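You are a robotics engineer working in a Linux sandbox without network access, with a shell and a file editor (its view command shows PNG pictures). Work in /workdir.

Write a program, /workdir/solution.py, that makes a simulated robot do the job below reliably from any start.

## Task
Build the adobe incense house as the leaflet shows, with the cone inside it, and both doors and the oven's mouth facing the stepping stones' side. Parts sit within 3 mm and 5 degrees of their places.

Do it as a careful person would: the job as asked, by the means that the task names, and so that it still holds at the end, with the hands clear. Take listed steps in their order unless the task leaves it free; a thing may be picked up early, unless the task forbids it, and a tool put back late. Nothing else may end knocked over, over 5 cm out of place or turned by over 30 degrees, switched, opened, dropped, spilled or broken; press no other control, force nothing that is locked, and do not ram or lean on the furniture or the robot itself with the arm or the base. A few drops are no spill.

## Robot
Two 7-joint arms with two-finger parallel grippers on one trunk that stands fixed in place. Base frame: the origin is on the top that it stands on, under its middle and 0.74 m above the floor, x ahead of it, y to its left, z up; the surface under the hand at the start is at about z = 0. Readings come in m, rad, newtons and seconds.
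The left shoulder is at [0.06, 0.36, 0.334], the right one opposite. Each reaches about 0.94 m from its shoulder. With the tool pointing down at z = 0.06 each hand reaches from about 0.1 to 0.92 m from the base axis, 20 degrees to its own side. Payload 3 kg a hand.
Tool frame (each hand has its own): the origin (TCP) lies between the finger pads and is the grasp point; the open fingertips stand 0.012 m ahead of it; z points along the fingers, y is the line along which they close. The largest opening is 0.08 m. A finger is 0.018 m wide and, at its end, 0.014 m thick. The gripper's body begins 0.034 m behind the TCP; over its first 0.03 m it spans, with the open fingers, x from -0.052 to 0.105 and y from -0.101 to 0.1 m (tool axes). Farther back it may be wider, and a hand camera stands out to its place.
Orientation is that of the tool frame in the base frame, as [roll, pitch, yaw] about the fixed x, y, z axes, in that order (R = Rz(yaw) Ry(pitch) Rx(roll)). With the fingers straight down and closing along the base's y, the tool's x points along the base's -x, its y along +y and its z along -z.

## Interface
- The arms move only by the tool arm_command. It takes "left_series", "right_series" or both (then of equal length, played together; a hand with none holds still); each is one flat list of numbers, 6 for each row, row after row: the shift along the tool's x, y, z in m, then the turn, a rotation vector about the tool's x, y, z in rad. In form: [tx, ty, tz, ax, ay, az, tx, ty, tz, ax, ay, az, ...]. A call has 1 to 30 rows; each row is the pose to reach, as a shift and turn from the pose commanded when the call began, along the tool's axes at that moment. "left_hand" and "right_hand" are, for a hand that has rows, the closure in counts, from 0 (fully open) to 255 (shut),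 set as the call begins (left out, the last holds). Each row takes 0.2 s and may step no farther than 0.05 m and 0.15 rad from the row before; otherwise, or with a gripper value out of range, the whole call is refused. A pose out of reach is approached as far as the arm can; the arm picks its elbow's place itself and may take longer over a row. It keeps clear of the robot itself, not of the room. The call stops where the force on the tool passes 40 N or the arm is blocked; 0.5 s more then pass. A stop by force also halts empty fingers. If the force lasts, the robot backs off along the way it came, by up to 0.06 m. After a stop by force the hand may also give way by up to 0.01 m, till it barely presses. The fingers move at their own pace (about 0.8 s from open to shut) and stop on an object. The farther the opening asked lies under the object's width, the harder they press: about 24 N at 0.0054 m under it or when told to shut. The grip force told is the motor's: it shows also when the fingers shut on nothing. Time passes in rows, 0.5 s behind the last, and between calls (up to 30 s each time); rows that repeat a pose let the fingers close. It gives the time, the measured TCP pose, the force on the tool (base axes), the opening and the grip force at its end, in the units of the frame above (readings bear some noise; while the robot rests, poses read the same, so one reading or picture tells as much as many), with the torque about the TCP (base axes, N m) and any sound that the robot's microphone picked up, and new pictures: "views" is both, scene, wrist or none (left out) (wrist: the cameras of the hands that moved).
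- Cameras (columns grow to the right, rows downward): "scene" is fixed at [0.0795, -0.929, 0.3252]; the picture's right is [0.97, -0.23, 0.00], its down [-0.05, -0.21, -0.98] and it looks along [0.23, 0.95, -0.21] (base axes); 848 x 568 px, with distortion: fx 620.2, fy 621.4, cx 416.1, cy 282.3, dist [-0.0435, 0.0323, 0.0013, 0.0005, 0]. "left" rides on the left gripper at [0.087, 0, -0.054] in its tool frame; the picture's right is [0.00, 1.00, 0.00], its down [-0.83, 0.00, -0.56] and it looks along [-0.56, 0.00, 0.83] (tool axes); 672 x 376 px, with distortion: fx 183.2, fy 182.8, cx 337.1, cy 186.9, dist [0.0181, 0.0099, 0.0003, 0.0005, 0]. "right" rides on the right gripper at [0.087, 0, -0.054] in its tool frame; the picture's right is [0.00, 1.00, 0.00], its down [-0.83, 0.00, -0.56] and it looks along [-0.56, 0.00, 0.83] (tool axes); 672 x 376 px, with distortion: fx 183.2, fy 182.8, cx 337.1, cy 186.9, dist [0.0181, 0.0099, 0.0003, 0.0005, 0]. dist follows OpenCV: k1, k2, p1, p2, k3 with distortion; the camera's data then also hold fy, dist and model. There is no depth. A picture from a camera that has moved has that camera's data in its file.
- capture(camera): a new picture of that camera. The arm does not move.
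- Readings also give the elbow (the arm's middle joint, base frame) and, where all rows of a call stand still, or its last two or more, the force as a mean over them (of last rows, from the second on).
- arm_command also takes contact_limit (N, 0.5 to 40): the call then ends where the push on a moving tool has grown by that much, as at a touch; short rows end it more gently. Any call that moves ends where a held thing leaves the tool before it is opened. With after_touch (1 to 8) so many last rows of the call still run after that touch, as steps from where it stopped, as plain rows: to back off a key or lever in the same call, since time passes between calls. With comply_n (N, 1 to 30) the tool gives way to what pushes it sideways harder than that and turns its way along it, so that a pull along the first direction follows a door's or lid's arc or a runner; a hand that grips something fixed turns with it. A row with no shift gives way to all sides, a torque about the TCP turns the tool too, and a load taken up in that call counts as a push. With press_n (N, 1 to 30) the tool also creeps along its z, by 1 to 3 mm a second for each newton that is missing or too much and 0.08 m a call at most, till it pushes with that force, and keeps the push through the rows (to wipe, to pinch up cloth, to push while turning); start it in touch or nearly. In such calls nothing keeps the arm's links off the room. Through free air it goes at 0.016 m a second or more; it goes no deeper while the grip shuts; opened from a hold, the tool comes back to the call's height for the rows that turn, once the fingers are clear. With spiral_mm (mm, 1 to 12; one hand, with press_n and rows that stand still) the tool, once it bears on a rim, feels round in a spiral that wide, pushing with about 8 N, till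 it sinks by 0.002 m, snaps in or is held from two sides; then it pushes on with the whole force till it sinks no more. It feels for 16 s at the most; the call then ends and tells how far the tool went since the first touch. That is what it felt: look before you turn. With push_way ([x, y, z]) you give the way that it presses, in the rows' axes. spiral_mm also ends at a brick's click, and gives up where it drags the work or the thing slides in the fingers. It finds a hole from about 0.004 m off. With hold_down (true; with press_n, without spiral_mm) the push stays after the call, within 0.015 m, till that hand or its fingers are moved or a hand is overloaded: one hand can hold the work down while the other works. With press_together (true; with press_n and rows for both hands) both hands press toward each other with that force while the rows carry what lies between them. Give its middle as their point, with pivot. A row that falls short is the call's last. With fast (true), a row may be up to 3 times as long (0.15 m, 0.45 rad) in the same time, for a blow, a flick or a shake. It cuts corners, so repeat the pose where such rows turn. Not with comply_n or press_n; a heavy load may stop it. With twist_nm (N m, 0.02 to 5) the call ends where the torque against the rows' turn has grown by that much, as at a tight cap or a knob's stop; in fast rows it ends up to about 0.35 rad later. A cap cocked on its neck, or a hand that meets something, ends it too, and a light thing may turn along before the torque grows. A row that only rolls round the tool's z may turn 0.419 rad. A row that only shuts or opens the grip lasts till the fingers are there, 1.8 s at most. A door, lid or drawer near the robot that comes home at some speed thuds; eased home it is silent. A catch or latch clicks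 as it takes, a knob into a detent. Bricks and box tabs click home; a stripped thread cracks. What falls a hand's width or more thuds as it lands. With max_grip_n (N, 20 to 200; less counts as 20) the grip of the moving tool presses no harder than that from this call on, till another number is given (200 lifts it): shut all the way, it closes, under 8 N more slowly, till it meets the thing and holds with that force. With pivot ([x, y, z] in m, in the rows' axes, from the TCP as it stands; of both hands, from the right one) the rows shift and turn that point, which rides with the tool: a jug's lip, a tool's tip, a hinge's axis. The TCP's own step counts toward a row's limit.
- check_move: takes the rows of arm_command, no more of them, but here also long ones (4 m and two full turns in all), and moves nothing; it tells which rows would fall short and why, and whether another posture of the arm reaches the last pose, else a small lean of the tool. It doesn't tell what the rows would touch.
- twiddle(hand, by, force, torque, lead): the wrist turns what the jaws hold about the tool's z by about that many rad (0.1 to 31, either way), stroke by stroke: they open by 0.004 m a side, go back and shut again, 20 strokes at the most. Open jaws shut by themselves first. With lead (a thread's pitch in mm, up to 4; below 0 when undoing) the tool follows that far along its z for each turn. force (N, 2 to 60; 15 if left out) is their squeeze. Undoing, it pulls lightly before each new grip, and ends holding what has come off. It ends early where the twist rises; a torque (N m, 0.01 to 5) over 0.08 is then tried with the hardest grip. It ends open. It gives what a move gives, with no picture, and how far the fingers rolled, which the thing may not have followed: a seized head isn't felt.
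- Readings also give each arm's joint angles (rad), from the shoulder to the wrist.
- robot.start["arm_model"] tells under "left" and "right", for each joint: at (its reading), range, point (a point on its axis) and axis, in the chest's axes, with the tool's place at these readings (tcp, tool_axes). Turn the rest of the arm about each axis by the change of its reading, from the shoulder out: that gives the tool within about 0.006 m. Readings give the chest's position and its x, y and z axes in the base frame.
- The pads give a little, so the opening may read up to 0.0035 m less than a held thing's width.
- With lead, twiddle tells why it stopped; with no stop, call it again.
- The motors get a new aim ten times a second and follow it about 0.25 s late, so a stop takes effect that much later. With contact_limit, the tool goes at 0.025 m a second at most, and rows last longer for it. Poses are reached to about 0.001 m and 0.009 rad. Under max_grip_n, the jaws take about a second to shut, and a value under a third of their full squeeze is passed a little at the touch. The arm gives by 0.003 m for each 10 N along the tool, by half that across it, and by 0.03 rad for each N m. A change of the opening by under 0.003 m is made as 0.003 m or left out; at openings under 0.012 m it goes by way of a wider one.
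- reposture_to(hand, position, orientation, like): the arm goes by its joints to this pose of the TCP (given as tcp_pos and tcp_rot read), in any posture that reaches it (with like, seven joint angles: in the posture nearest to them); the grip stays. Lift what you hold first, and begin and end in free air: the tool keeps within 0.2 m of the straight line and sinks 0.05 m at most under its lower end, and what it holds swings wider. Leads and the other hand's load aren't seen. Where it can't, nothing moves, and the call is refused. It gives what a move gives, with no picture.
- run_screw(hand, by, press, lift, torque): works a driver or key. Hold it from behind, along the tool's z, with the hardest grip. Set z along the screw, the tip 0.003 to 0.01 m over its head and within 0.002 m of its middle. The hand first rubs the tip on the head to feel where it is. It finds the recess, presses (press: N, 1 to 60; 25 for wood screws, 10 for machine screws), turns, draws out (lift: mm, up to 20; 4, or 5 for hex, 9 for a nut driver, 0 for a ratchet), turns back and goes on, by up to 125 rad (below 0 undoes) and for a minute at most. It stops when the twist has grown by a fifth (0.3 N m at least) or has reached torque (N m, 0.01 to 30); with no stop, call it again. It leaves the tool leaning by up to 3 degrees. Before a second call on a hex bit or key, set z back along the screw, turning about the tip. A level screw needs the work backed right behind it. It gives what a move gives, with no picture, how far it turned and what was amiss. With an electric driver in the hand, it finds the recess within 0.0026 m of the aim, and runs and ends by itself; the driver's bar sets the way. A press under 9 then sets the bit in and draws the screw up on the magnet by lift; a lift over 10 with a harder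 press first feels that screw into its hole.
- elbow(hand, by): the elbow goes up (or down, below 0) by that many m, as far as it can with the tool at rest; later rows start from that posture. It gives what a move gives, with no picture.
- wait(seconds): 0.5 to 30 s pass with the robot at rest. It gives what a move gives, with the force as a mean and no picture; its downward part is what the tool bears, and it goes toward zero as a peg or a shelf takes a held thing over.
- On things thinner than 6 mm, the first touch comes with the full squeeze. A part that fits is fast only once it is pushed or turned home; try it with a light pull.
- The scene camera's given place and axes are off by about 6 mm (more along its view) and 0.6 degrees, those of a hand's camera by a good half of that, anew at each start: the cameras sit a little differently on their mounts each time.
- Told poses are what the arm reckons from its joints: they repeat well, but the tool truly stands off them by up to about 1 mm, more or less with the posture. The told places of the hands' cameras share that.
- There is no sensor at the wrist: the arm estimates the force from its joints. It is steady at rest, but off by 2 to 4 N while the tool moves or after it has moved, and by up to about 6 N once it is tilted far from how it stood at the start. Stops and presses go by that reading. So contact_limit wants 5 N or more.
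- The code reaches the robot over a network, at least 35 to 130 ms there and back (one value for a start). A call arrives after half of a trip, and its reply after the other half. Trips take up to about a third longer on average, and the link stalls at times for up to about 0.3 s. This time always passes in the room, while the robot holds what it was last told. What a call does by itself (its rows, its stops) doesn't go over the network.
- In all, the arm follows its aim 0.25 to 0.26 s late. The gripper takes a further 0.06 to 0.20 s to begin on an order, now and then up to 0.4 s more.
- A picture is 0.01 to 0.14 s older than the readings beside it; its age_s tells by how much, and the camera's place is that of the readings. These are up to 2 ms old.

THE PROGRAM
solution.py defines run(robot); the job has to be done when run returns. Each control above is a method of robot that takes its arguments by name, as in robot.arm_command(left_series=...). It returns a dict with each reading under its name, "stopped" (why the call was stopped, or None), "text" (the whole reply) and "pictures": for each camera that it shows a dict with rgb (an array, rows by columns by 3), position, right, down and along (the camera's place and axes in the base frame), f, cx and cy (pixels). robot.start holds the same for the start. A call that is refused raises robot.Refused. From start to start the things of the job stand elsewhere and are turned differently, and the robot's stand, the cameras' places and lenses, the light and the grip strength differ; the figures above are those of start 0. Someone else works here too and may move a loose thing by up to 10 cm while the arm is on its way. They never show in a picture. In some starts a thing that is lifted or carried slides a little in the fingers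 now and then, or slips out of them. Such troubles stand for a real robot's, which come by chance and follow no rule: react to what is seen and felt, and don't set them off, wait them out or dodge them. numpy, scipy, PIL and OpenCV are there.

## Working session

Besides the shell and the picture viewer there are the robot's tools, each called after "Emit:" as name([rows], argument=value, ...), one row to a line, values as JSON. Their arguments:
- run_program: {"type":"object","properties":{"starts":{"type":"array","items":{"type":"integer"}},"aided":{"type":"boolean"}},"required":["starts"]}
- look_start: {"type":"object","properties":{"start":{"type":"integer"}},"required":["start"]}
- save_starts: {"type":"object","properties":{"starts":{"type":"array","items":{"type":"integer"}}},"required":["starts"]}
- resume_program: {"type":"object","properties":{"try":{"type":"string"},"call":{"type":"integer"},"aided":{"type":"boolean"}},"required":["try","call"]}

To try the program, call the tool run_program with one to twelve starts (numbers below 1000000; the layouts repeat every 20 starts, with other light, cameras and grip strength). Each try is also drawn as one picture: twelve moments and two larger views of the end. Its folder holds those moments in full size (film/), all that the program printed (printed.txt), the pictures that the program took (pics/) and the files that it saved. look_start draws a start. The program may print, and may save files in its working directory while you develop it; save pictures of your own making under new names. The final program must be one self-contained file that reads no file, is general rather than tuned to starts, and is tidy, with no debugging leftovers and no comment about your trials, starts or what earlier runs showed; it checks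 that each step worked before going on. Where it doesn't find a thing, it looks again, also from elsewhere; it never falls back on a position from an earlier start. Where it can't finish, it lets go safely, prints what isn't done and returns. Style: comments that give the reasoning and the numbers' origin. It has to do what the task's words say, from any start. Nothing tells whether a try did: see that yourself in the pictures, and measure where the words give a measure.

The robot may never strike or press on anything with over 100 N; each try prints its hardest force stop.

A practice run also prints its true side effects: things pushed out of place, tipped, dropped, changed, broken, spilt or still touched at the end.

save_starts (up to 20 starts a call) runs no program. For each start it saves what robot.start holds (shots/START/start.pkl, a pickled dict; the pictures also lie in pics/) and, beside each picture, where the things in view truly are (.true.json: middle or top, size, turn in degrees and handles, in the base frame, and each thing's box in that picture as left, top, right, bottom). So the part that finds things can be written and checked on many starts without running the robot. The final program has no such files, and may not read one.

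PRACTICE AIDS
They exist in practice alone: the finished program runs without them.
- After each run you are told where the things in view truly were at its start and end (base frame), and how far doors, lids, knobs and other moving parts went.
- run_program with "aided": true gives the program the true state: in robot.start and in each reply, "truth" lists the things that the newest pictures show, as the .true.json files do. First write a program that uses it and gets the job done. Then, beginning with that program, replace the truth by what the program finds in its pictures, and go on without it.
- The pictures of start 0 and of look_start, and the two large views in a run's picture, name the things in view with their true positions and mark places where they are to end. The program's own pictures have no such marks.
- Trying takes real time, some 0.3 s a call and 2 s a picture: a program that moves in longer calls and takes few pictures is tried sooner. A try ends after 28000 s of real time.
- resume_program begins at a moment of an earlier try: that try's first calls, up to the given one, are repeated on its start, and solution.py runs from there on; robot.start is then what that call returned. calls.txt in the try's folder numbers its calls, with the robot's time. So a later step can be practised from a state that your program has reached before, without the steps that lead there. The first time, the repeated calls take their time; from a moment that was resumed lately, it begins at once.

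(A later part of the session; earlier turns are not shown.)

```bash
cd /workdir && cat src/c_shapes.py src/d_view.py
```

```text
# ----------------------------------------------------------------------------
# The kit. Sizes (mm) are measured on the parts. Each part's frame has its origin under
# its middle and its axes as they lie in the finished house: x along the plinth toward
# the oven's end, -y toward the stepping stones.
# ----------------------------------------------------------------------------

UP = (0, 0, 1)
HOUSE_AT, OVEN_AT, CACTUS_AT = (-36, 14), (66, -30), (68, 34)
STONES = [(-60.5, -37), (-52, -49), (-35, -55.7), (-17, -54.7), (1.5, -51.7), (19.5, -53.7)]
BLOCK_AT, SPIGOT_AT = (-18, 0), (27, 4)


def rod(start, end, radius, colour):
    ball = np.vstack([circle(0, 0, radius * np.sin(a), radius * np.cos(a), 12) for a in np.linspace(-1.3, 1.3, 6)])
    return Piece(np.vstack([ball + start, ball + end]), colour)


def teal_panel(xs, zs, y):
    """A painted door or window, standing 1 mm out of a front face."""
    rim = [(xs[a], y - 1, zs[b]) for a, b in ((0, 0), (1, 0), (1, 1), (0, 1), (0, 0))]
    return block(xs, (y - 1, y + 1), zs, "teal"), Mark(rim, (0, -1, 0), "adobe")


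def make_plinth():
    x, y = HOUSE_AT
    rims = [rectangle(x, y - 33, 14, 71.6, 11.6), rectangle(x, y + 33, 14, 51.6, 11.6),
            rectangle(x - 51, y, 14, 11.6, 31.6), rectangle(x + 51, y, 14, 11.6, 31.6),
            circle(x, y, 14, 16.8), circle(*OVEN_AT, 14, 21.8), circle(*CACTUS_AT, 14, 13.8)]
    stones = [turned([(6, 13), (6, 14.3)], "tile", *at, sides=12) for at in STONES]
    return Shape([block((-105, 105), (-68, 68), (0, 14), "sand", 1.5)] + stones,
                 [Mark(rim, UP, "sand") for rim in rims])


def make_long_wall(half_tab, panels=()):
    """A wall on a 6 mm tab, with three notches for the beams."""
    pieces = [block((-56, 56), (-5, 5), (6, 47), "adobe", 1.8), block((-half_tab, half_tab), (-5, 5), (0, 12), "adobe", 0.5)]
    pieces += [block(xs, (-5, 5), (36, 66.7), "adobe", 1.8) for xs in ((-56, -31.8), (-20.5, -5.7), (5.7, 20.5), (31.8, 56))]
    return Shape(pieces + [piece for piece, _ in panels], [rim for _, rim in panels])


def make_room():
    panels = [teal_panel((-13.3, -2.5), (1.5, 20.5), -18), teal_panel((5, 13.7), (11.5, 19.7), -18)]
    return Shape([block((-21, 21), (-18, 18), (0, 32.5), "adobe", 1.7)] + [piece for piece, _ in panels],
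                 [rim for _, rim in panels])


def make_oven():
    def radius(z):
        return 20.9 * np.sqrt(1 - (np.maximum(z - 17, 0) / 23.1) ** 2)

    heights = np.r_[0, 17 + 23.1 * np.sin(np.linspace(0, 1.5, 9))]
    arch = np.linspace(0, np.pi, 13)
    x, z = np.r_[7.3, 7.3 * np.cos(arch), -7.3], np.r_[10, 17.5 + 7.3 * np.sin(arch), 10]
    rim = np.c_[x, -np.sqrt(radius(z) ** 2 - x ** 2), z]
    # From above the lit sill shows through the foot of the mouth; only the top is always black.
    dark = Piece([(a, -radius(c) * depth, c) for a, c in ((-6, 18), (6, 18), (-3.5, 23.5), (3.5, 23.5))
                  for depth in (0.85, 1.005)], "soot")
    return Shape([turned(list(zip(radius(heights), heights)), "cream"), dark], [Mark(rim, unit(rim * (1, 1, 0)), "cream")])


def make_cactus():
    pieces = [turned([(12.2, 0), (12.9, 1), (12.9, 20.4)], "tile"), rod((0, 0, 15), (0, 0, 62.3), 6.5, "green")]
    for x, elbow, top in ((12.8, 43.3, 55.4), (-12.8, 36.3, 48.2)):
        pieces += [rod((0, 0, elbow), (x, 0, elbow), 3.7, "green"), rod((x, 0, elbow), (x, 0, top), 3.7, "green")]
    return Shape(pieces)


SHAPES = {
    "plinth": make_plinth(),
    "holder": Shape([turned([(15.1, 0), (16.1, 1), (16.1, 14.8), (15.1, 15.8)], "blue")],
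                    [Mark(circle(0, 0, 15.8, 8.4), UP, "blue")]),
    "cone": Shape([turned([(7.3, 0), (7.3, 17.3), (1.3, 32)], "char")]),
    "door wall": make_long_wall(35, [teal_panel((-33, -10.5), (8.5, 42), -5), teal_panel((14.5, 34), (20.5, 39.7), -5)]),
    "plain wall": make_long_wall(25),
    "short wall": Shape([block((-27, 27), (-5, 5), (6, 66.7), "adobe", 1.8), block((-15, 15), (-5, 5), (0, 12), "adobe", 0.5)]),
    "beam": Shape([block((-52.3, 52.3), (-5.1, 5.1), (0, 10), "timber", 2.7)]),
    "roof": Shape([block((-45, 45), (-27, 27), (0, 6.6), "tile", 1.8), block((-27, -9), (-9, 9), (3, 20.6), "tile", 1.2),
                   turned([(6, 3), (6, 14.7), (5, 15.7)], "tile", *SPIGOT_AT)],
                  [Mark(circle(*SPIGOT_AT, 15.7, 3), UP, "tile")]),
    "room": make_room(),
    "chimney": Shape([turned([(9.8, 0), (10.5, 1), (11.1, 12.2), (9.7, 19.8)], "cream"),
                      turned([(9.7, 19.8), (10.2, 23), (10.7, 26)], "cream")], [Mark(circle(0, 0, 26, 6.8), UP, "cream")]),
    "oven": make_oven(),
    "cactus": make_cactus(),
    # What the walls and the beams dry on.
    "rack": Shape([block((-69.7, 69.7), (-64, 64), (0, 15.3), "sand", 0.8)]),
    "board": Shape([block((-42, 42), (-55, 55), (0, 6), "sand", 0.5)]
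                   + [block((x - 5, x + 5), (-55, 55), (0, 14), "sand", 0.5) for x in (-30, 30)]),
    # The tall things near the kit: leaflets on their stands, and a neighbouring kit's steel tube.
    "leaflet": Shape([Piece([(x, y, z) for y in (-210, 210) for x, z in ((0, 0), (135, 265), (193, 0))], "cream")]),
    "barrel": Shape([turned([(25.5, 0), (25.5, 16), (18, 21)], "steel", sides=16),
                     turned([(18, 0), (18, 100)], "steel", sides=16),
                     turned([(14, 90), (14, 100.05)], "bore", sides=16)],
                    [Mark(circle(0, 0, 100, 14.5), UP, "steel")]),
}

# The hand in the tool frame: the data sheet's outline, divided up as the cameras show it.
FINGER = Shape([block((-9.3, 9.3), (0, 14.3), (-8, 12), "hand"),
                Piece([(x, y, z) for x in (-10.5, 10.5) for y, z in ((6, -8), (15, -8), (27, -34), (14, -34))], "hand"),
                block((-10.5, 10.5), (0, 27), (-36, -27), "hand")])
PALM = Shape([block((-31, 31), (-101, 101), (-105, -34), "hand", 6)])
FITTINGS = Shape([block((-52, -25), (-22, 22), (-90, -42), "hand"), block((72, 110), (-16, 16), (-88, -48), "hand"),
                  block((25, 80), (-12, 12), (-110, -62), "hand"),
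                  turned([(50, -105), (62, -130), (62, -300)], "hand", sides=12)])
# Three corners of a finger's dark pad, as the hand's own camera sees them.
PAD_CORNERS = np.array([(8.8, 9.3, 8.7), (8.8, 9.4, -5.4), (-8.8, 8.4, -6.25)])

SHOULDER = {hand: np.array([0.06, 0.36 * side]) for hand, side in SIDE.items()}
ARM_FOOT = Shape([turned([(74, 0), (70, 60), (58, 140)], "robot", sides=16), turned([(60, 0), (62, 400)], "robot", sides=16),
                  Piece([(x, y * s, z) for s in (-1, 1) for x, y, z in ((0, 74, 0), (-130, 95, 0), (-130, 50, 90), (0, 55, 110))], "robot")])
BODY = [Thing("robot", Shape([turned([(52, 0), (52, 400)], "robot", sides=16)]), np.eye(4))]
BODY += [Thing("robot", ARM_FOOT, flat_pose(*at)) for at in SHOULDER.values()]


def hand_things(tool, opening):
    """The palm and the two fingers."""
    return [Thing("hand", PALM, tool), Thing("hand", FINGER, tool @ flat_pose(0, opening / 2)),
            Thing("hand", FINGER, tool @ flat_pose(0, -opening / 2, np.pi))]


def make(kind, at):
    return Thing(kind, SHAPES[kind], at)


# ----------------------------------------------------------------------------
# Pictures, and fitting shapes to their edges
# ----------------------------------------------------------------------------

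TONE_AXES = np.array([[1, 0, -1], [-0.5, 1, -0.5], [1 / 3, 1 / 3, 1 / 3]], np.float32)
# The range of warmth, greenness and brightness that each material shows, in light and shade.
COLOURS = {
    "table": ((-0.15, 0.06), (-0.05, 0.05), (-0.9, 0.5)),
    "cream": ((0.055, 0.26), (-0.04, 0.06), (-0.8, 2.0)),
    "sand": ((0.24, 0.57), (0.012, 0.12), (-0.7, 1.2)),
    "adobe": ((0.54, 1.15), (0.005, 0.13), (-1.3, 0.5)),
    "tile": ((0.72, 1.45), (-0.17, -0.022), (-1.5, 0.3)),
    "timber": ((0.32, 1.0), (-0.06, 0.055), (-1.6, -0.2)),
    "char": ((0.1, 0.85), (-0.18, 0.03), (-3.5, -0.62)),
    "soot": ((-0.5, 1.0), (-0.4, 0.3), (-4.0, -1.0)),
    "bore": ((-0.1, 0.2), (-0.08, 0.1), (-3.5, -0.22)),
    "blue": ((-2.2, -0.4), (-0.25, 0.13), (-2.2, 0.4)),
    "teal": ((-2.0, -0.05), (0.14, 0.9), (-1.8, 0.3)),
    "green": ((-0.1, 0.55), (0.18, 1.2), (-1.8, 0.3)),
}


def membership(colour, tones):
    """How well tones fit a material: 1 well inside its ranges, a half on their borders."""
    share = 1.0
    for axis, (bounds, softness) in enumerate(zip(COLOURS[colour], (0.025, 0.025, 0.15))):
        for bound, sign in zip(bounds, (1, -1)):
            share = share * np.clip(0.5 + sign * (tones[..., axis] - bound) / (softness + 0.15 * abs(bound)), 0, 1)
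    return share


def tool_pose(reply, hand):
    return pose(reply[hand + "_tcp_pos"], Rotation.from_euler("xyz", reply[hand + "_tcp_rot"]).as_rotvec())


class Mount:
    """Where a hand camera sits on its tool: as told at the start, and a correction to that.

    Camera poses are reckoned from the tool's reading, so that what is seen and what is
    commanded share one and the same error of the arm."""

    def __init__(self, start, hand):
        picture = start["pictures"][hand]
        axes = np.c_[picture["right"], picture["down"], picture["along"]]
        self.told = inverse(tool_pose(start, hand)) @ pose(picture["position"], Rotation.from_matrix(axes).as_rotvec())
        self.error = np.eye(4)


class View:
    def __init__(self, reply, hand, mount):
        picture = reply["pictures"][hand]
        self.hand, self.mount = hand, mount
        self.rgb = picture["rgb"]
        self.focal = np.array([picture["f"], picture.get("fy", picture["f"])])
        self.middle = np.array([picture["cx"], picture["cy"]])
        self.distortion = np.array(picture.get("dist", np.zeros(5)), float)
        self.tool = tool_pose(reply, hand)
        self.opening = reply[hand + "_grip_width"]
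        self.tones = self.measure_tones()

    def measure_tones(self):
        """Warmth, greenness and brightness of each pixel, as logarithms against the table's grey.

        This takes out the camera's colour cast and exposure. The table is the coolest
        large surface in the room."""
        smooth = cv2.GaussianBlur(self.rgb.astype(np.float32), (0, 0), 0.8)
        pixels = np.mgrid[4:smooth.shape[1]:8, 4:smooth.shape[0]:8].reshape(2, -1).T
        rays = self.rays(pixels)
        spots = self.eye + rays * (self.eye[2] / np.maximum(-rays[:, 2:], 1e-3))
        chosen = (spots[:, 0] > -0.1) & (spots[:, 0] < 0.7) & (np.abs(spots[:, 1]) < 0.6)
        chosen &= cast(BODY + hand_things(self.tool, self.opening), self.eye, rays)[1] < 0
        colours = smooth[pixels[:, 1], pixels[:, 0]][chosen if chosen.sum() > 50 else slice(None)] + 1
        warmth = np.log(colours[:, 0] / colours[:, 2])
        grey = np.median(colours[warmth > -0.5] if (warmth > -0.5).any() else colours, axis=0)
        centre = np.percentile(np.maximum(warmth, -0.3), 12)
        for _ in range(3):
            near = np.abs(warmth - centre) < 0.035
            if near.any():
                centre, grey = np.median(warmth[near]), np.median(colours[near], axis=0)
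        self.grey = grey
        return np.log(smooth / grey + 0.05).astype(np.float32) @ TONE_AXES.T

    @property
    def camera(self):
        return self.tool @ self.mount.told @ self.mount.error

    @property
    def eye(self):
        return self.camera[:3, 3]

    def project(self, points):
        """Pixels of base-frame points; far outside the picture for those behind the camera."""
        local = apply(inverse(self.camera), points)
        flat = np.clip(local[..., :2] / np.maximum(local[..., 2:], 1e-4), -4, 4)
        flat[local[..., 2] < 0.005] = 4
        x, y = flat[..., 0], flat[..., 1]
        k1, k2, p1, p2, k3 = self.distortion
        r2 = np.minimum(x * x + y * y, 5.0)
        radial = 1 + r2 * (k1 + r2 * (k2 + r2 * k3))
        bent = np.stack([x * radial + 2 * p1 * x * y + p2 * (r2 + 2 * x * x),
                         y * radial + p1 * (r2 + 2 * y * y) + 2 * p2 * x * y], -1)
        return bent * self.focal + self.middle

    def rays(self, pixels):
        flat = (np.asarray(pixels, float).reshape(-1, 1, 2) - self.middle) / self.focal
        flat = cv2.undistortPoints(flat, np.eye(3), self.distortion).reshape(-1, 2)
        return unit(np.c_[flat, np.ones(len(flat))]) @ self.camera[:3, :3].T

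    def inside(self, pixels, margin=0):
        size = np.array(self.rgb.shape[1::-1])
        return ((pixels >= margin) & (pixels <= size - 1 - margin)).all(-1)


def sample(image, pixels):
    """Bilinear values of an image at an array of pixels, zero outside it."""
    flat = pixels.reshape(-1, 2).astype(np.float32)
    count = len(flat)
    flat = np.resize(flat, (count // 1024 + 1, 1024, 2))
    values = cv2.remap(image, flat, None, cv2.INTER_LINEAR).reshape(-1, *image.shape[2:])
    return values[:count].reshape(pixels.shape[:-1] + image.shape[2:])


def visible_outline(view, thing, others, spacing=3.0):
    """Points about `spacing` pixels apart on those edges of a thing that the view shows.

    Gives the points, a direction along the edge and one away from the material (all in the
    thing's frame) and the material's colour."""
    eye = apply(inverse(thing.at), view.eye)
    pixel = 1 / view.focal[0]
    found = []
    for number, item in enumerate(thing.shape.pieces + thing.shape.marks):
        start, end, outward = item.outline(eye)
        if not len(start):
            continue
        middle = (start + end) / 2 - eye
        length = np.linalg.norm(np.cross(end - start, unit(middle)), axis=1) / np.linalg.norm(middle, axis=1)
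        total = np.r_[0, np.cumsum(length / pixel)]
        stations = np.arange(spacing / 2, total[-1], spacing)
        edge = np.searchsorted(total, stations) - 1
        share = (stations - total[edge]) / (total[edge + 1] - total[edge])
        found.append((start[edge] + share[:, None] * (end - start)[edge], unit(end - start)[edge], outward[edge],
                      np.full(len(edge), item.colour, object), np.full(len(edge), isinstance(item, Mark)),
                      np.full(len(edge), number)))
    if not found:
        return [np.zeros((0, 3))] * 3 + [np.zeros(0, object), np.zeros(0, bool), np.zeros(0, int)]
    found = [np.concatenate(column) for column in zip(*found)]
    found = [column[view.inside(view.project(apply(thing.at, found[0])), 4)] for column in found]
    points, _, outward, _, is_mark, _ = found
    distance = np.linalg.norm(points - eye, axis=1)
    scene = [thing] + others + BODY + hand_things(view.tool, view.opening)
    keep = np.ones(len(points), bool)
    for offset in (-2.0, 1.0, 3.0):
        rays = unit(apply(thing.at, points + outward * (offset * pixel * distance)[:, None]) - view.eye)
        depth, index, _ = cast(scene, view.eye, rays)
        if offset < 0:
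            keep &= (index == 0) & (~is_mark | (depth > distance - 5 * MM))
        else:
            # Beside an outline there has to be background, not more of the same thing.
            keep &= np.where(index == 0, is_mark | (depth > distance + 15 * MM), depth > distance - 2 * MM)
    return [column[keep] for column in found]


# Brightness, and two colour differences that count 2.5 times as much: shadows change
# brightness alone, the edge of a part nearly always changes colour too.
EDGE_AXES = np.array([[1 / 3, 1 / 3, 1 / 3], [1.25, -1.25, 0], [0.625, 0.625, -1.25]], np.float32)


def measure_edges(view, thing, outline, reach):
    """Look across each outline point, `reach` pixels either way, for the likeliest edge."""
    points, along, outward, colours, is_mark, _ = outline
    pixels = view.project(apply(thing.at, points))
    tangent = unit(view.project(apply(thing.at, points + along * 1e-4)) - pixels)
    normal = tangent[:, ::-1] * (1, -1)
    normal *= np.sign((normal * (view.project(apply(thing.at, points + outward * 1e-4)) - pixels)).sum(1))[:, None]
    steps = np.arange(-reach - 3, reach + 3.1, 0.5)
    line = pixels[:, None] + normal[:, None] * steps[:, None]
    image = view.rgb.astype(np.float32)
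    profile = sum(sample(image, line + tangent[:, None] * side) for side in (-1, 0, 1)) / 3
    change = (profile[:, 4:] - profile[:, :-4]) @ EDGE_AXES.T
    steps, line = steps[2:-2], line[:, 2:-2]
    slope = np.linalg.norm(change, axis=2)
    strength = slope / (ndimage.uniform_filter1d(profile.mean(2), 9, axis=1)[:, 2:-2] + 30)
    score = np.minimum(strength, 0.25) * np.exp(-0.5 * (steps / reach) ** 2)
    score *= view.inside(line, 2) & (strength > 0.04) & (np.abs(steps) <= reach)
    score *= (slope >= np.roll(slope, 1, 1)) & (slope > np.roll(slope, -1, 1))
    score[is_mark] *= change[is_mark, :, 0] + 0.3 * change[is_mark, :, 1] < 0
    for colour in set(colours) & set(COLOURS):
        own = colours == colour
        score[own] *= 0.25 + membership(colour, sample(view.tones, line[own] - 2 * normal[own, None]))
    score[colours == "pad"] *= change[colours == "pad", :, 0] > 12
    best = np.clip(score.argmax(1), 1, len(steps) - 2)
    rows = np.arange(len(best))
    before, peak, after = (slope[rows, best + k] for k in (-1, 0, 1))
    offset = steps[best] + 0.25 * (after - before) / np.maximum(2 * peak - before - after, 1e-6)
    weight = np.minimum(strength[rows, best] / 0.15, 1) * (score[rows, best] > 0)
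    return normal, pixels + normal * np.where(weight > 0, offset, 0)[:, None], weight


class Freedom:
    """Things that may move together, about the axes of a frame, by about the given spreads."""

    def __init__(self, things, frame, shifts, turns):
        self.things, self.frame = list(things), frame.copy()
        self.spread = np.r_[shifts, turns].astype(float) + 1e-7
        self.total = np.zeros(6)

    def move(self, step):
        change = self.frame @ pose(step[:3], step[3:]) @ inverse(self.frame)
        self.frame = change @ self.frame
        for thing in self.things:
            thing.at = change @ thing.at
        self.total += step


def pad_outline(view):
    """Points on the four clean edges of each dark finger pad, in the tool frame."""
    tip, heel, far_heel = PAD_CORNERS * MM + (0, view.opening / 2, 0)
    inward = np.array([0, -6 * MM, 0])
    edges = [(tip + inward, tip, (0, 0, 1)), (tip, heel, (0, 1, 0)),
             (heel, far_heel, (0, 1, 0)), (far_heel, far_heel + inward, (0, 0, -1))]
    columns = [], [], []
    for (start, end, outward), side in itertools.product(np.array(edges), (1, -1)):
        for share in np.linspace(0.2, 0.8, 8):
            for column, value in zip(columns, (start + share * (end - start), unit(end - start), outward)):
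                column.append(value * (1, side, 1))
    count = len(columns[0])
    return [np.array(column) for column in columns] + [np.full(count, "pad", object), np.zeros(count, bool), np.zeros(count, int)]


def fit(views, freedoms, others=(), reaches=(8, 4, 2.5, 2), mount_spread=None):
    """Move the things till their outlines lie on the pictures' edges (robust Gauss-Newton).

    With mount_spread the camera's mount is solved for too, tied to the tool by the finger pads.
    Each freedom is left with `seen` (outline points in view), `support` (the share of them
    that lie on an edge) and `sigma` (how well each of its axes is fixed)."""
    things = [thing for freedom in freedoms for thing in freedom.things]
    calibrating = mount_spread is not None
    spread = np.concatenate([f.spread for f in freedoms] + [mount_spread] * calibrating)
    total = np.concatenate([f.total for f in freedoms] + [np.zeros(6)] * calibrating)
    for reach in reaches:
        batches = []
        for view in views:
            outlines = [(number, thing, visible_outline(view, thing, [t for t in things + list(others) if t is not thing]))
                        for number, freedom in enumerate(freedoms) for thing in freedom.things]
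            if calibrating:
                outlines.append((None, Thing("pads", None, view.tool), pad_outline(view)))
            batches += [(view, number, thing, outline[0], *measure_edges(view, thing, outline, reach))
                        for number, thing, outline in outlines if len(outline[0])]
        for softness in (1.0, 0.5, 0.3, 0.3):
            normal_matrix, pull = np.diag(spread ** -2.0), -total / spread ** 2
            tally = np.zeros((len(freedoms), 2))
            for view, number, thing, points, normal, target, weight in batches:
                world, camera = apply(thing.at, points), view.camera
                miss = ((target - view.project(world)) * normal).sum(1)
                local = apply(inverse(camera), world)
                scaled = normal * view.focal / local[:, 2:]
                gradient = np.c_[scaled, -(scaled * local[:, :2]).sum(1) / local[:, 2]]
                rows = np.zeros((len(points), len(spread) // 6, 6))
                if number is not None:
                    frame = freedoms[number].frame
                    own = gradient @ camera[:3, :3].T @ frame[:3, :3]
                    rows[:, number] = np.c_[own, np.cross(apply(inverse(frame), world), own)]
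                    tally[number] += len(points), ((weight > 0) & (np.abs(miss) < 1.3)).sum()
                if calibrating:
                    rows[:, -1] = -np.c_[gradient, np.cross(local, gradient)]
                rows = rows.reshape(len(points), -1)
                # Neighbouring points err together, so each counts as good to one pixel only.
                trust = weight / (1 + (miss / max(reach * softness, 0.6)) ** 2) ** 2
                normal_matrix += (rows.T * trust) @ rows
                pull += rows.T @ (trust * miss)
            step = np.linalg.solve(normal_matrix, pull)
            total += step
            for freedom, own_step in zip(freedoms, step.reshape(-1, 6)):
                freedom.move(own_step)
            if calibrating:
                views[0].mount.error = views[0].mount.error @ pose(step[-6:-3], step[-3:])
    sigmas = np.sqrt(np.diag(np.linalg.inv(normal_matrix))).reshape(-1, 6)
    for freedom, (seen, matched), sigma in zip(freedoms, tally, sigmas):
        freedom.seen, freedom.support, freedom.sigma = seen, matched / max(seen, 1), sigma
```

```bash
cd /workdir && cat src/e_find.py src/f_arm.py
```

```text
# ----------------------------------------------------------------------------
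# Finding things
# ----------------------------------------------------------------------------

# A patch is there if this share of it has its colour: the doors are thin teal frames.
PATCH_SHARE = {"teal": 0.04, "soot": 0.15}


class Overview:
    """A view redrawn without distortion, so that a level plane maps to it by a homography."""

    def __init__(self, view):
        self.view = view
        self.lens = np.array([[view.focal[0], 0, view.middle[0]], [0, view.focal[1], view.middle[1]], [0, 0, 1]])
        self.size = view.rgb.shape[1::-1]
        self.tones = cv2.undistort(view.tones, self.lens, view.distortion)
        self.filled = cv2.undistort(np.ones(view.rgb.shape[:2], np.float32), self.lens, view.distortion) > 0.99
        self.covers = {}

    def cover(self, things):
        """A picture of the height at which each sight line meets one of these things."""
        view, (width, height) = self.view, self.size
        pixels = np.mgrid[:height // 4, :width // 4][::-1].reshape(2, -1).T * 4 + 1.5
        rays = unit(np.c_[(pixels - view.middle) / view.focal, np.ones(len(pixels))]) @ view.camera[:3, :3].T
        depth = np.full(len(rays), np.inf)
        for thing in things + BODY + hand_things(view.tool, view.opening):
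            key = id(thing.shape), thing.at.tobytes()
            if key not in self.covers:
                self.covers[key] = cast([thing], view.eye, rays)[0].astype(np.float32)
            depth = np.minimum(depth, self.covers[key])
        heights = np.where(np.isfinite(depth), view.eye[2] + rays[:, 2] * np.minimum(depth, 9), -1)
        heights = ndimage.maximum_filter(np.where(rays[:, 2] < -0.1, heights, 1).reshape(height // 4, width // 4), 3)
        return np.where(self.filled, cv2.resize(heights, self.size, interpolation=cv2.INTER_NEAREST), 1).astype(np.float32)

    def level(self, image, xs, ys, z, outside):
        """What the image shows at the cells of a level grid."""
        grid = np.array([[xs[1] - xs[0], 0, xs[0]], [0, ys[1] - ys[0], ys[0]], [0, 0, z], [0, 0, 1]])
        homography = self.lens @ inverse(self.view.camera)[:3] @ grid
        return cv2.warpPerspective(image, homography, (len(xs), len(ys)), None,
                                   cv2.INTER_LINEAR | cv2.WARP_INVERSE_MAP, borderValue=outside)


def section(things, z, half, cell):
    """The colours of some things where a level plane cuts them, on a square grid of cells."""
    axis = np.arange(-half, half + 1) * cell
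    points = np.stack(np.broadcast_arrays(axis[None], axis[:, None], z), -1)
    colours = np.full(points.shape[:2], "", "U8")
    for thing in things:
        own = apply(inverse(thing.at), points)
        for piece in thing.shape.pieces:
            near = ((own >= piece.points.min(0)) & (own <= piece.points.max(0))).all(-1)
            near[near] = (own[near] @ piece.planes[:, :3].T + piece.planes[:, 3]).max(1) < 0
            colours[near] = piece.colour
    return colours


def propose(overviews, things, others, area, turns, count=3):
    """The likeliest places (score, pose) in an area (x0, x1, y0, y1) for a rigid group of things.

    A point inside a thing has its colour from every side; a point just beside it has
    another colour from at least one side. Level sections are scored that way at every
    place and turn."""
    points = np.vstack([apply(thing.at, thing.shape.points) for thing in things])
    radius = np.linalg.norm(points[:, :2], axis=1).max()
    cell = 3 * MM if radius < 80 * MM else 5 * MM
    half = int((radius + 10 * MM) / cell) + 1
    xs, ys = (np.arange(low - half * cell, high + half * cell, cell) for low, high in (area[:2], area[2:]))
    covers = [overview.cover(others) for overview in overviews]
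    size = [fft.next_fast_len(len(axis), True) for axis in (ys, xs)]
    maps, layers = {}, []
    for z in points[:, 2].min() + np.ptp(points[:, 2]) * np.array([0.18, 0.3, 0.65, 0.95]):
        weights = []
        for overview, cover in zip(overviews, covers):
            eye, along = overview.view.eye, overview.view.camera[:3, 2]
            dx, dy, dz = np.float32(xs - eye[0])[None], np.float32(ys - eye[1])[:, None], z - eye[2]
            clear = (overview.level(cover, xs, ys, z, 1) < z) & (dx * along[0] + dy * along[1] + dz * along[2] > 0.01)
            weights.append(clear * 0.3 ** 2 / np.maximum(dx ** 2 + dy ** 2 + dz ** 2, 0.15 ** 2))
        weights = np.float32(weights)
        # The section is cut three times finer than the grid, so that thin things keep their weight.
        colours = section(things, z, 3 * half + 1, cell / 3)
        for colour in sorted(set(np.unique(colours)) & set(COLOURS)):
            if colour not in maps:
                maps[colour] = [np.float32(membership(colour, overview.tones)) for overview in overviews]
            shares = np.array([overview.level(image, xs, ys, z, 0) for overview, image in zip(overviews, maps[colour])])
            inside = (shares * weights).sum(0) / (weights.sum(0) + 0.15 * np.sqrt(len(overviews)))
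            beside = np.where(weights.any(0), 1 - np.where(weights > 0, shares, 1).min(0), 0.7)
            away = ndimage.distance_transform_edt(colours != colour) * cell / 3
            masks = [cv2.blur(np.float32(mask), (3, 3)) for mask in (away == 0, (away > 2 * MM) & (away < 9 * MM))]
            share = (away == 0).sum() / np.isin(colours, list(COLOURS)).sum()
            layers.append((min(1, 0.15 + share), fft.rfft2(np.float32([inside, beside]), size), masks))
    best = np.zeros((len(ys) - 2 * half, len(xs) - 2 * half))
    best_turn = np.zeros_like(best)
    for turn in turns:
        matrix = cv2.getRotationMatrix2D((3 * half + 1.0,) * 2, -turn / DEG, 1)
        total = 0
        for weight, spectra, masks in layers:
            kernels = np.array([cv2.warpAffine(mask, matrix, mask.shape)[1::3, 1::3] for mask in masks])
            kernels /= kernels.sum((1, 2), keepdims=True) + 1e-6
            means = fft.irfft2(spectra * fft.rfft2(kernels, size).conj(), size)
            total = total + weight * np.log(means[:, :best.shape[0], :best.shape[1]].prod(0) + 0.1)
        total = np.exp(total / sum(layer[0] for layer in layers)) - 0.1
        best_turn[total > best] = turn
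        best = np.maximum(best, total)
    found = []
    for _ in range(count):
        row, column = np.unravel_index(best.argmax(), best.shape)
        found.append((best[row, column], flat_pose(xs[column + half], ys[row + half], best_turn[row, column])))
        cv2.circle(best, (int(column), int(row)), half, 0, -1)
    return found


def colour_match(views, things, others):
    """For each colour of the things: how many pixels should show it, and the share that do."""
    tally = {}
    for view in views:
        pixels = view.project(np.vstack([apply(thing.at, thing.shape.points) for thing in things]))
        low, high = np.maximum(pixels.min(0), 1), np.minimum(pixels.max(0), np.array(view.rgb.shape[1::-1]) - 2)
        if (high - low).min() < 2:
            continue
        step = max(1.0, np.sqrt(np.prod(high - low) / 2500))
        pixels = np.mgrid[low[0]:high[0]:step, low[1]:high[1]:step].reshape(2, -1).T
        _, index, colours = cast(things + others + BODY + hand_things(view.tool, view.opening), view.eye, view.rays(pixels))
        own = (index >= 0) & (index < len(things))
        for colour in set(colours[own]) & set(COLOURS):
            shares = membership(colour, sample(view.tones, pixels[own & (colours == colour)]))
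            tally[colour] = tally.get(colour, 0) + np.array([len(shares), shares.sum()]) * step ** 2
    return {colour: (area, matched / area) for colour, (area, matched) in tally.items()}


def nearest_views(views, things, others, count):
    """The views that show the most of the things' outlines."""
    centre = np.mean([thing.centre for thing in things], axis=0)
    views = [view for view in views if view.inside(view.project(centre), -60)]
    shown = [sum(len(visible_outline(view, thing, others, 6)[0]) for thing in things) for view in views]
    return [views[number] for number in np.argsort(shown)[::-1][:count] if shown[number] > 2]


def settle(views, things, others, slack=5 * MM, reaches=(6, 4, 2.5, 2)):
    """Fit a group that rests on something level; gives the share of its outline that is borne out."""
    freedom = Freedom(things, flat_pose(*things[0].centre[:2]), (slack, slack, 0.6 * MM), (0, 0, 8 * DEG))
    if views:
        fit(views, [freedom], others, reaches)
    return freedom.support if views and freedom.seen >= 12 else 0.0


def locate(overviews, things, others, area, turns, sketch=None, count=5):
    """The group at its best-supported place in the area, and that support.

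    The true place has at least 70 % of its outline on edges; look-alikes stay well under that."""
    views = [overview.view for overview in overviews]
    best = None, 0.0
    proposals = propose(overviews, sketch or things, others, area, turns, count)
    for score, at in proposals:
        if score < max(0.2, 0.65 * proposals[0][0]) or best[1] > 0.75:
            break
        trial = [thing.moved(at @ thing.at) for thing in things]
        support = settle(nearest_views(views, trial, others, 5), trial, others)
        if support > best[1]:
            best = trial, support
    return best


def heading_margin(views, thing, others, ways):
    """Turn the thing to the best of so many headings that look alike; gives the lead of that one.

    A door's teal or the mouth's black counts for a heading where it shows and against it where
    it is missing. Without such a patch the outline decides, point by point."""
    turns = np.arange(ways) * 2 * np.pi / ways
    patches = {piece.colour for piece in thing.shape.pieces} & set(PATCH_SHARE)
    scores = np.zeros(ways)
    for number, turn in enumerate(turns):
        trial = thing.moved(thing.at @ flat_pose(0, 0, turn))
        if patches:
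            scores[number] = sum(area * (share - PATCH_SHARE[colour])
                                 for colour, (area, share) in colour_match(views, [trial], others).items() if colour in patches)
            continue
        for view in views:
            outline = visible_outline(view, trial, others, 1.5)
            if len(outline[0]):
                scores[number] += (measure_edges(view, trial, outline, 1.5)[2] - 0.4) @ np.where(outline[4], 1, 0.4)
    best = scores.argmax()
    thing.at = thing.at @ flat_pose(0, 0, turns[best])
    return scores[best] - scores[np.abs(wrap(turns - turns[best])) > 45 * DEG].max()


# ----------------------------------------------------------------------------
# The arms
# ----------------------------------------------------------------------------

class Trouble(Exception):
    """A step did not go as planned; the message tells what was seen or felt."""


FINGERS_DOWN = np.diag([-1.0, 1.0, -1.0, 1.0])
FULL_OPENING = 0.08


def stance(x, y, z, heading=0.0, pitch=0.0, roll=0.0):
    """A pose of the tool. With no pitch or roll the fingers point straight down.

    The heading is the way the hand's camera looks, and counts whole turns of the wrist.
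    Pitch swings the fingers that way, roll swings them along their closing line."""
    return np.array([x, y, z, heading, pitch, roll], float)


def tool_at(at):
    return pose(at[:3], Rotation.from_euler("ZYX", at[3:] * (1, -1, 1)).as_rotvec()) @ FINGERS_DOWN


def stance_of(tool, near):
    """The stance of a tool pose, with the heading that lies nearest to `near`."""
    axes = tool @ FINGERS_DOWN
    heading = near + wrap(np.arctan2(axes[1, 0], axes[0, 0]) - near)
    return stance(*tool[:3, 3], heading, np.arcsin(np.clip(axes[2, 0], -1, 1)), np.arctan2(axes[2, 1], axes[2, 2]))


def raised(at, height):
    return stance(*at[:2], max(at[2], height), *at[3:])


def steps_along(start, waypoints, step, turn):
    """Stances along straight legs, no more than `step` and `turn` apart."""
    found = []
    for end in waypoints:
        change = end - start
        count = int(max(np.linalg.norm(change[:3]) / step, np.linalg.norm(change[3:]) / turn)) + 1
        found += [start + change * number / count for number in range(1, count + 1)]
        start = end
    return found


class Arm:
    """Every move is reckoned from the measured pose, which takes out the arm's steady error."""

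    def __init__(self, robot, hand):
        self.robot, self.hand, self.side = robot, hand, SIDE[hand]
        self.reply = robot.start
        self.mount = Mount(robot.start, hand)
        # Out of the other arm's way, and 80 mm above the leaflets.
        self.home = stance(0.44, 0.72 * self.side, 0.36, 0.5 * self.side)

    @property
    def tool(self):
        return tool_pose(self.reply, self.hand)

    @property
    def opening(self):
        return self.reply[self.hand + "_grip_width"]

    @property
    def stance(self):
        wrist_turn = self.side * self.reply[self.hand + "_joint angles"][6]
        return stance_of(self.tool, self.bearing(self.tool[:2, 3]) + wrist_turn)

    def bearing(self, point):
        x, y = point[:2] - SHOULDER[self.hand]
        return np.arctan2(y, x)

    def easiest_heading(self, point):
        """The last joint turns 164 degrees either way from here."""
        return self.bearing(point) - self.side * 45 * DEG

    def stance_for(self, tool):
        return stance_of(tool, self.easiest_heading(tool[:2, 3]))

    def strain(self, at):
        """How far a stance is from the middle of the joints' ranges; infinite beyond them."""
        heading, pitch, roll = at[3:]
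        # The wrist is 0.207 m behind the fingers.
        wrist = at[:2] - 0.207 * np.sin(pitch) * np.array([np.cos(heading), np.sin(heading)])
        reach = np.linalg.norm(wrist - SHOULDER[self.hand])
        twist = abs(heading - self.easiest_heading(wrist))
        if not 0.26 < reach < 0.8 or twist > 165 * DEG or abs(roll) > 15 * DEG or abs(pitch) > 62 * DEG:
            return np.inf
        return (max(0.36 - reach, 0) / 0.025 + max(reach - 0.6, 0) / 0.06 + max(twist - 110 * DEG, 0) / (15 * DEG)
                + twist / (360 * DEG) + abs(pitch) / (12 * DEG))

    def series(self, stances):
        here = inverse(self.tool)
        changes = [here @ tool_at(at) for at in stances]
        rows = [np.r_[change[:3, 3], Rotation.from_matrix(change[:3, :3]).as_rotvec()] for change in changes]
        return {self.hand + "_series": np.concatenate(rows).tolist()}

    def can_follow(self, waypoints):
        rows = steps_along(self.stance, waypoints, 0.3, 1.2)
        try:
            reply = self.robot.check_move(**self.series(rows))
        except self.robot.Refused as refusal:
            print("check refused", refusal)  # DEV
            return False
        if self.hand + " hand would fall short" in reply: print("   check:", self.hand, show(waypoints[-1]), reply[self.hand + " hand would fall short"])  # DEV
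        return self.hand + " hand would fall short" not in reply

    def play(self, rows, **options):
        """Run through the rows; gives the reason if the arm stopped on the way."""
        for first in range(0, len(rows), 30):
            part = rows[first:first + 30]
            self.reply = self.robot.arm_command(**self.series(part), **options)
            if self.reply["stopped"]:
                return self.reply["stopped"]
            miss = self.stance - part[-1]
            if np.linalg.norm(miss[:3]) > 7 * MM or np.linalg.norm(miss[3:]) > 0.035:
                print("short", show(part[-1]), show(self.stance), self.reply["text"])  # DEV
                raise Trouble(f"the {self.hand} arm fell short of its aim")
        return None

    def go(self, *waypoints, step=0.04):
        """Through free air. The arm runs a row late, so each corner is held for two more rows."""
        rows = steps_along(self.stance, [at for at in waypoints for _ in range(3)], step, 0.11)
        stopped = self.play(rows)
        if stopped:
            raise Trouble(f"the {self.hand} arm stopped: {stopped}")

    def trim(self, at):
        """Close in on a stance, to a third of the parts' play."""
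        for _ in range(3):
            miss = self.stance - at
            print("     trim", show(miss))  # DEV
            if np.linalg.norm(miss[:3]) < 0.25 * MM and np.linalg.norm(miss[3:]) < 0.25 * DEG:
                break
            self.go(at)

    def feel(self, at, step):
        """Move with care, `step` to a row; tells whether the hand met something on the way."""
        # 7 N is just above the error of the arm's force reading.
        stopped = self.play(steps_along(self.stance, [at, at], step, 0.05), contact_limit=7)
        print("     feel", show(self.stance - at), stopped, self.reply[self.hand + "_wrist_force"], self.opening)  # DEV
        return bool(stopped)

    def grip(self, opening):
        closure = int(round(255 * (1 - opening / FULL_OPENING)))
        self.reply = self.robot.arm_command(**{self.hand + "_series": [0.0] * 6, self.hand + "_hand": closure})

    def look(self):
        self.reply = self.robot.wait(seconds=0.5)
        return View({**self.reply, "pictures": self.robot.capture(camera=self.hand)["pictures"]}, self.hand, self.mount)

    def reset_elbow(self):
        """The elbow wanders over long turns; at home it is put back upright."""
        angles = Rotation.from_matrix(tool_at(self.home)[:3, :3]).as_euler("xyz")
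        try:
            self.reply = self.robot.reposture_to(hand=self.hand, position=self.home[:3].tolist(), orientation=angles.tolist(),
                                                 like=[-0.76, -0.05, 0.0, 2.05, 0.0, 1.1, -0.26])
        except self.robot.Refused as refusal:
            print(f"The {self.hand} arm keeps its posture: {refusal}")
        print("     posture", self.hand, self.reply[self.hand + "_joint angles"])  # DEV
```

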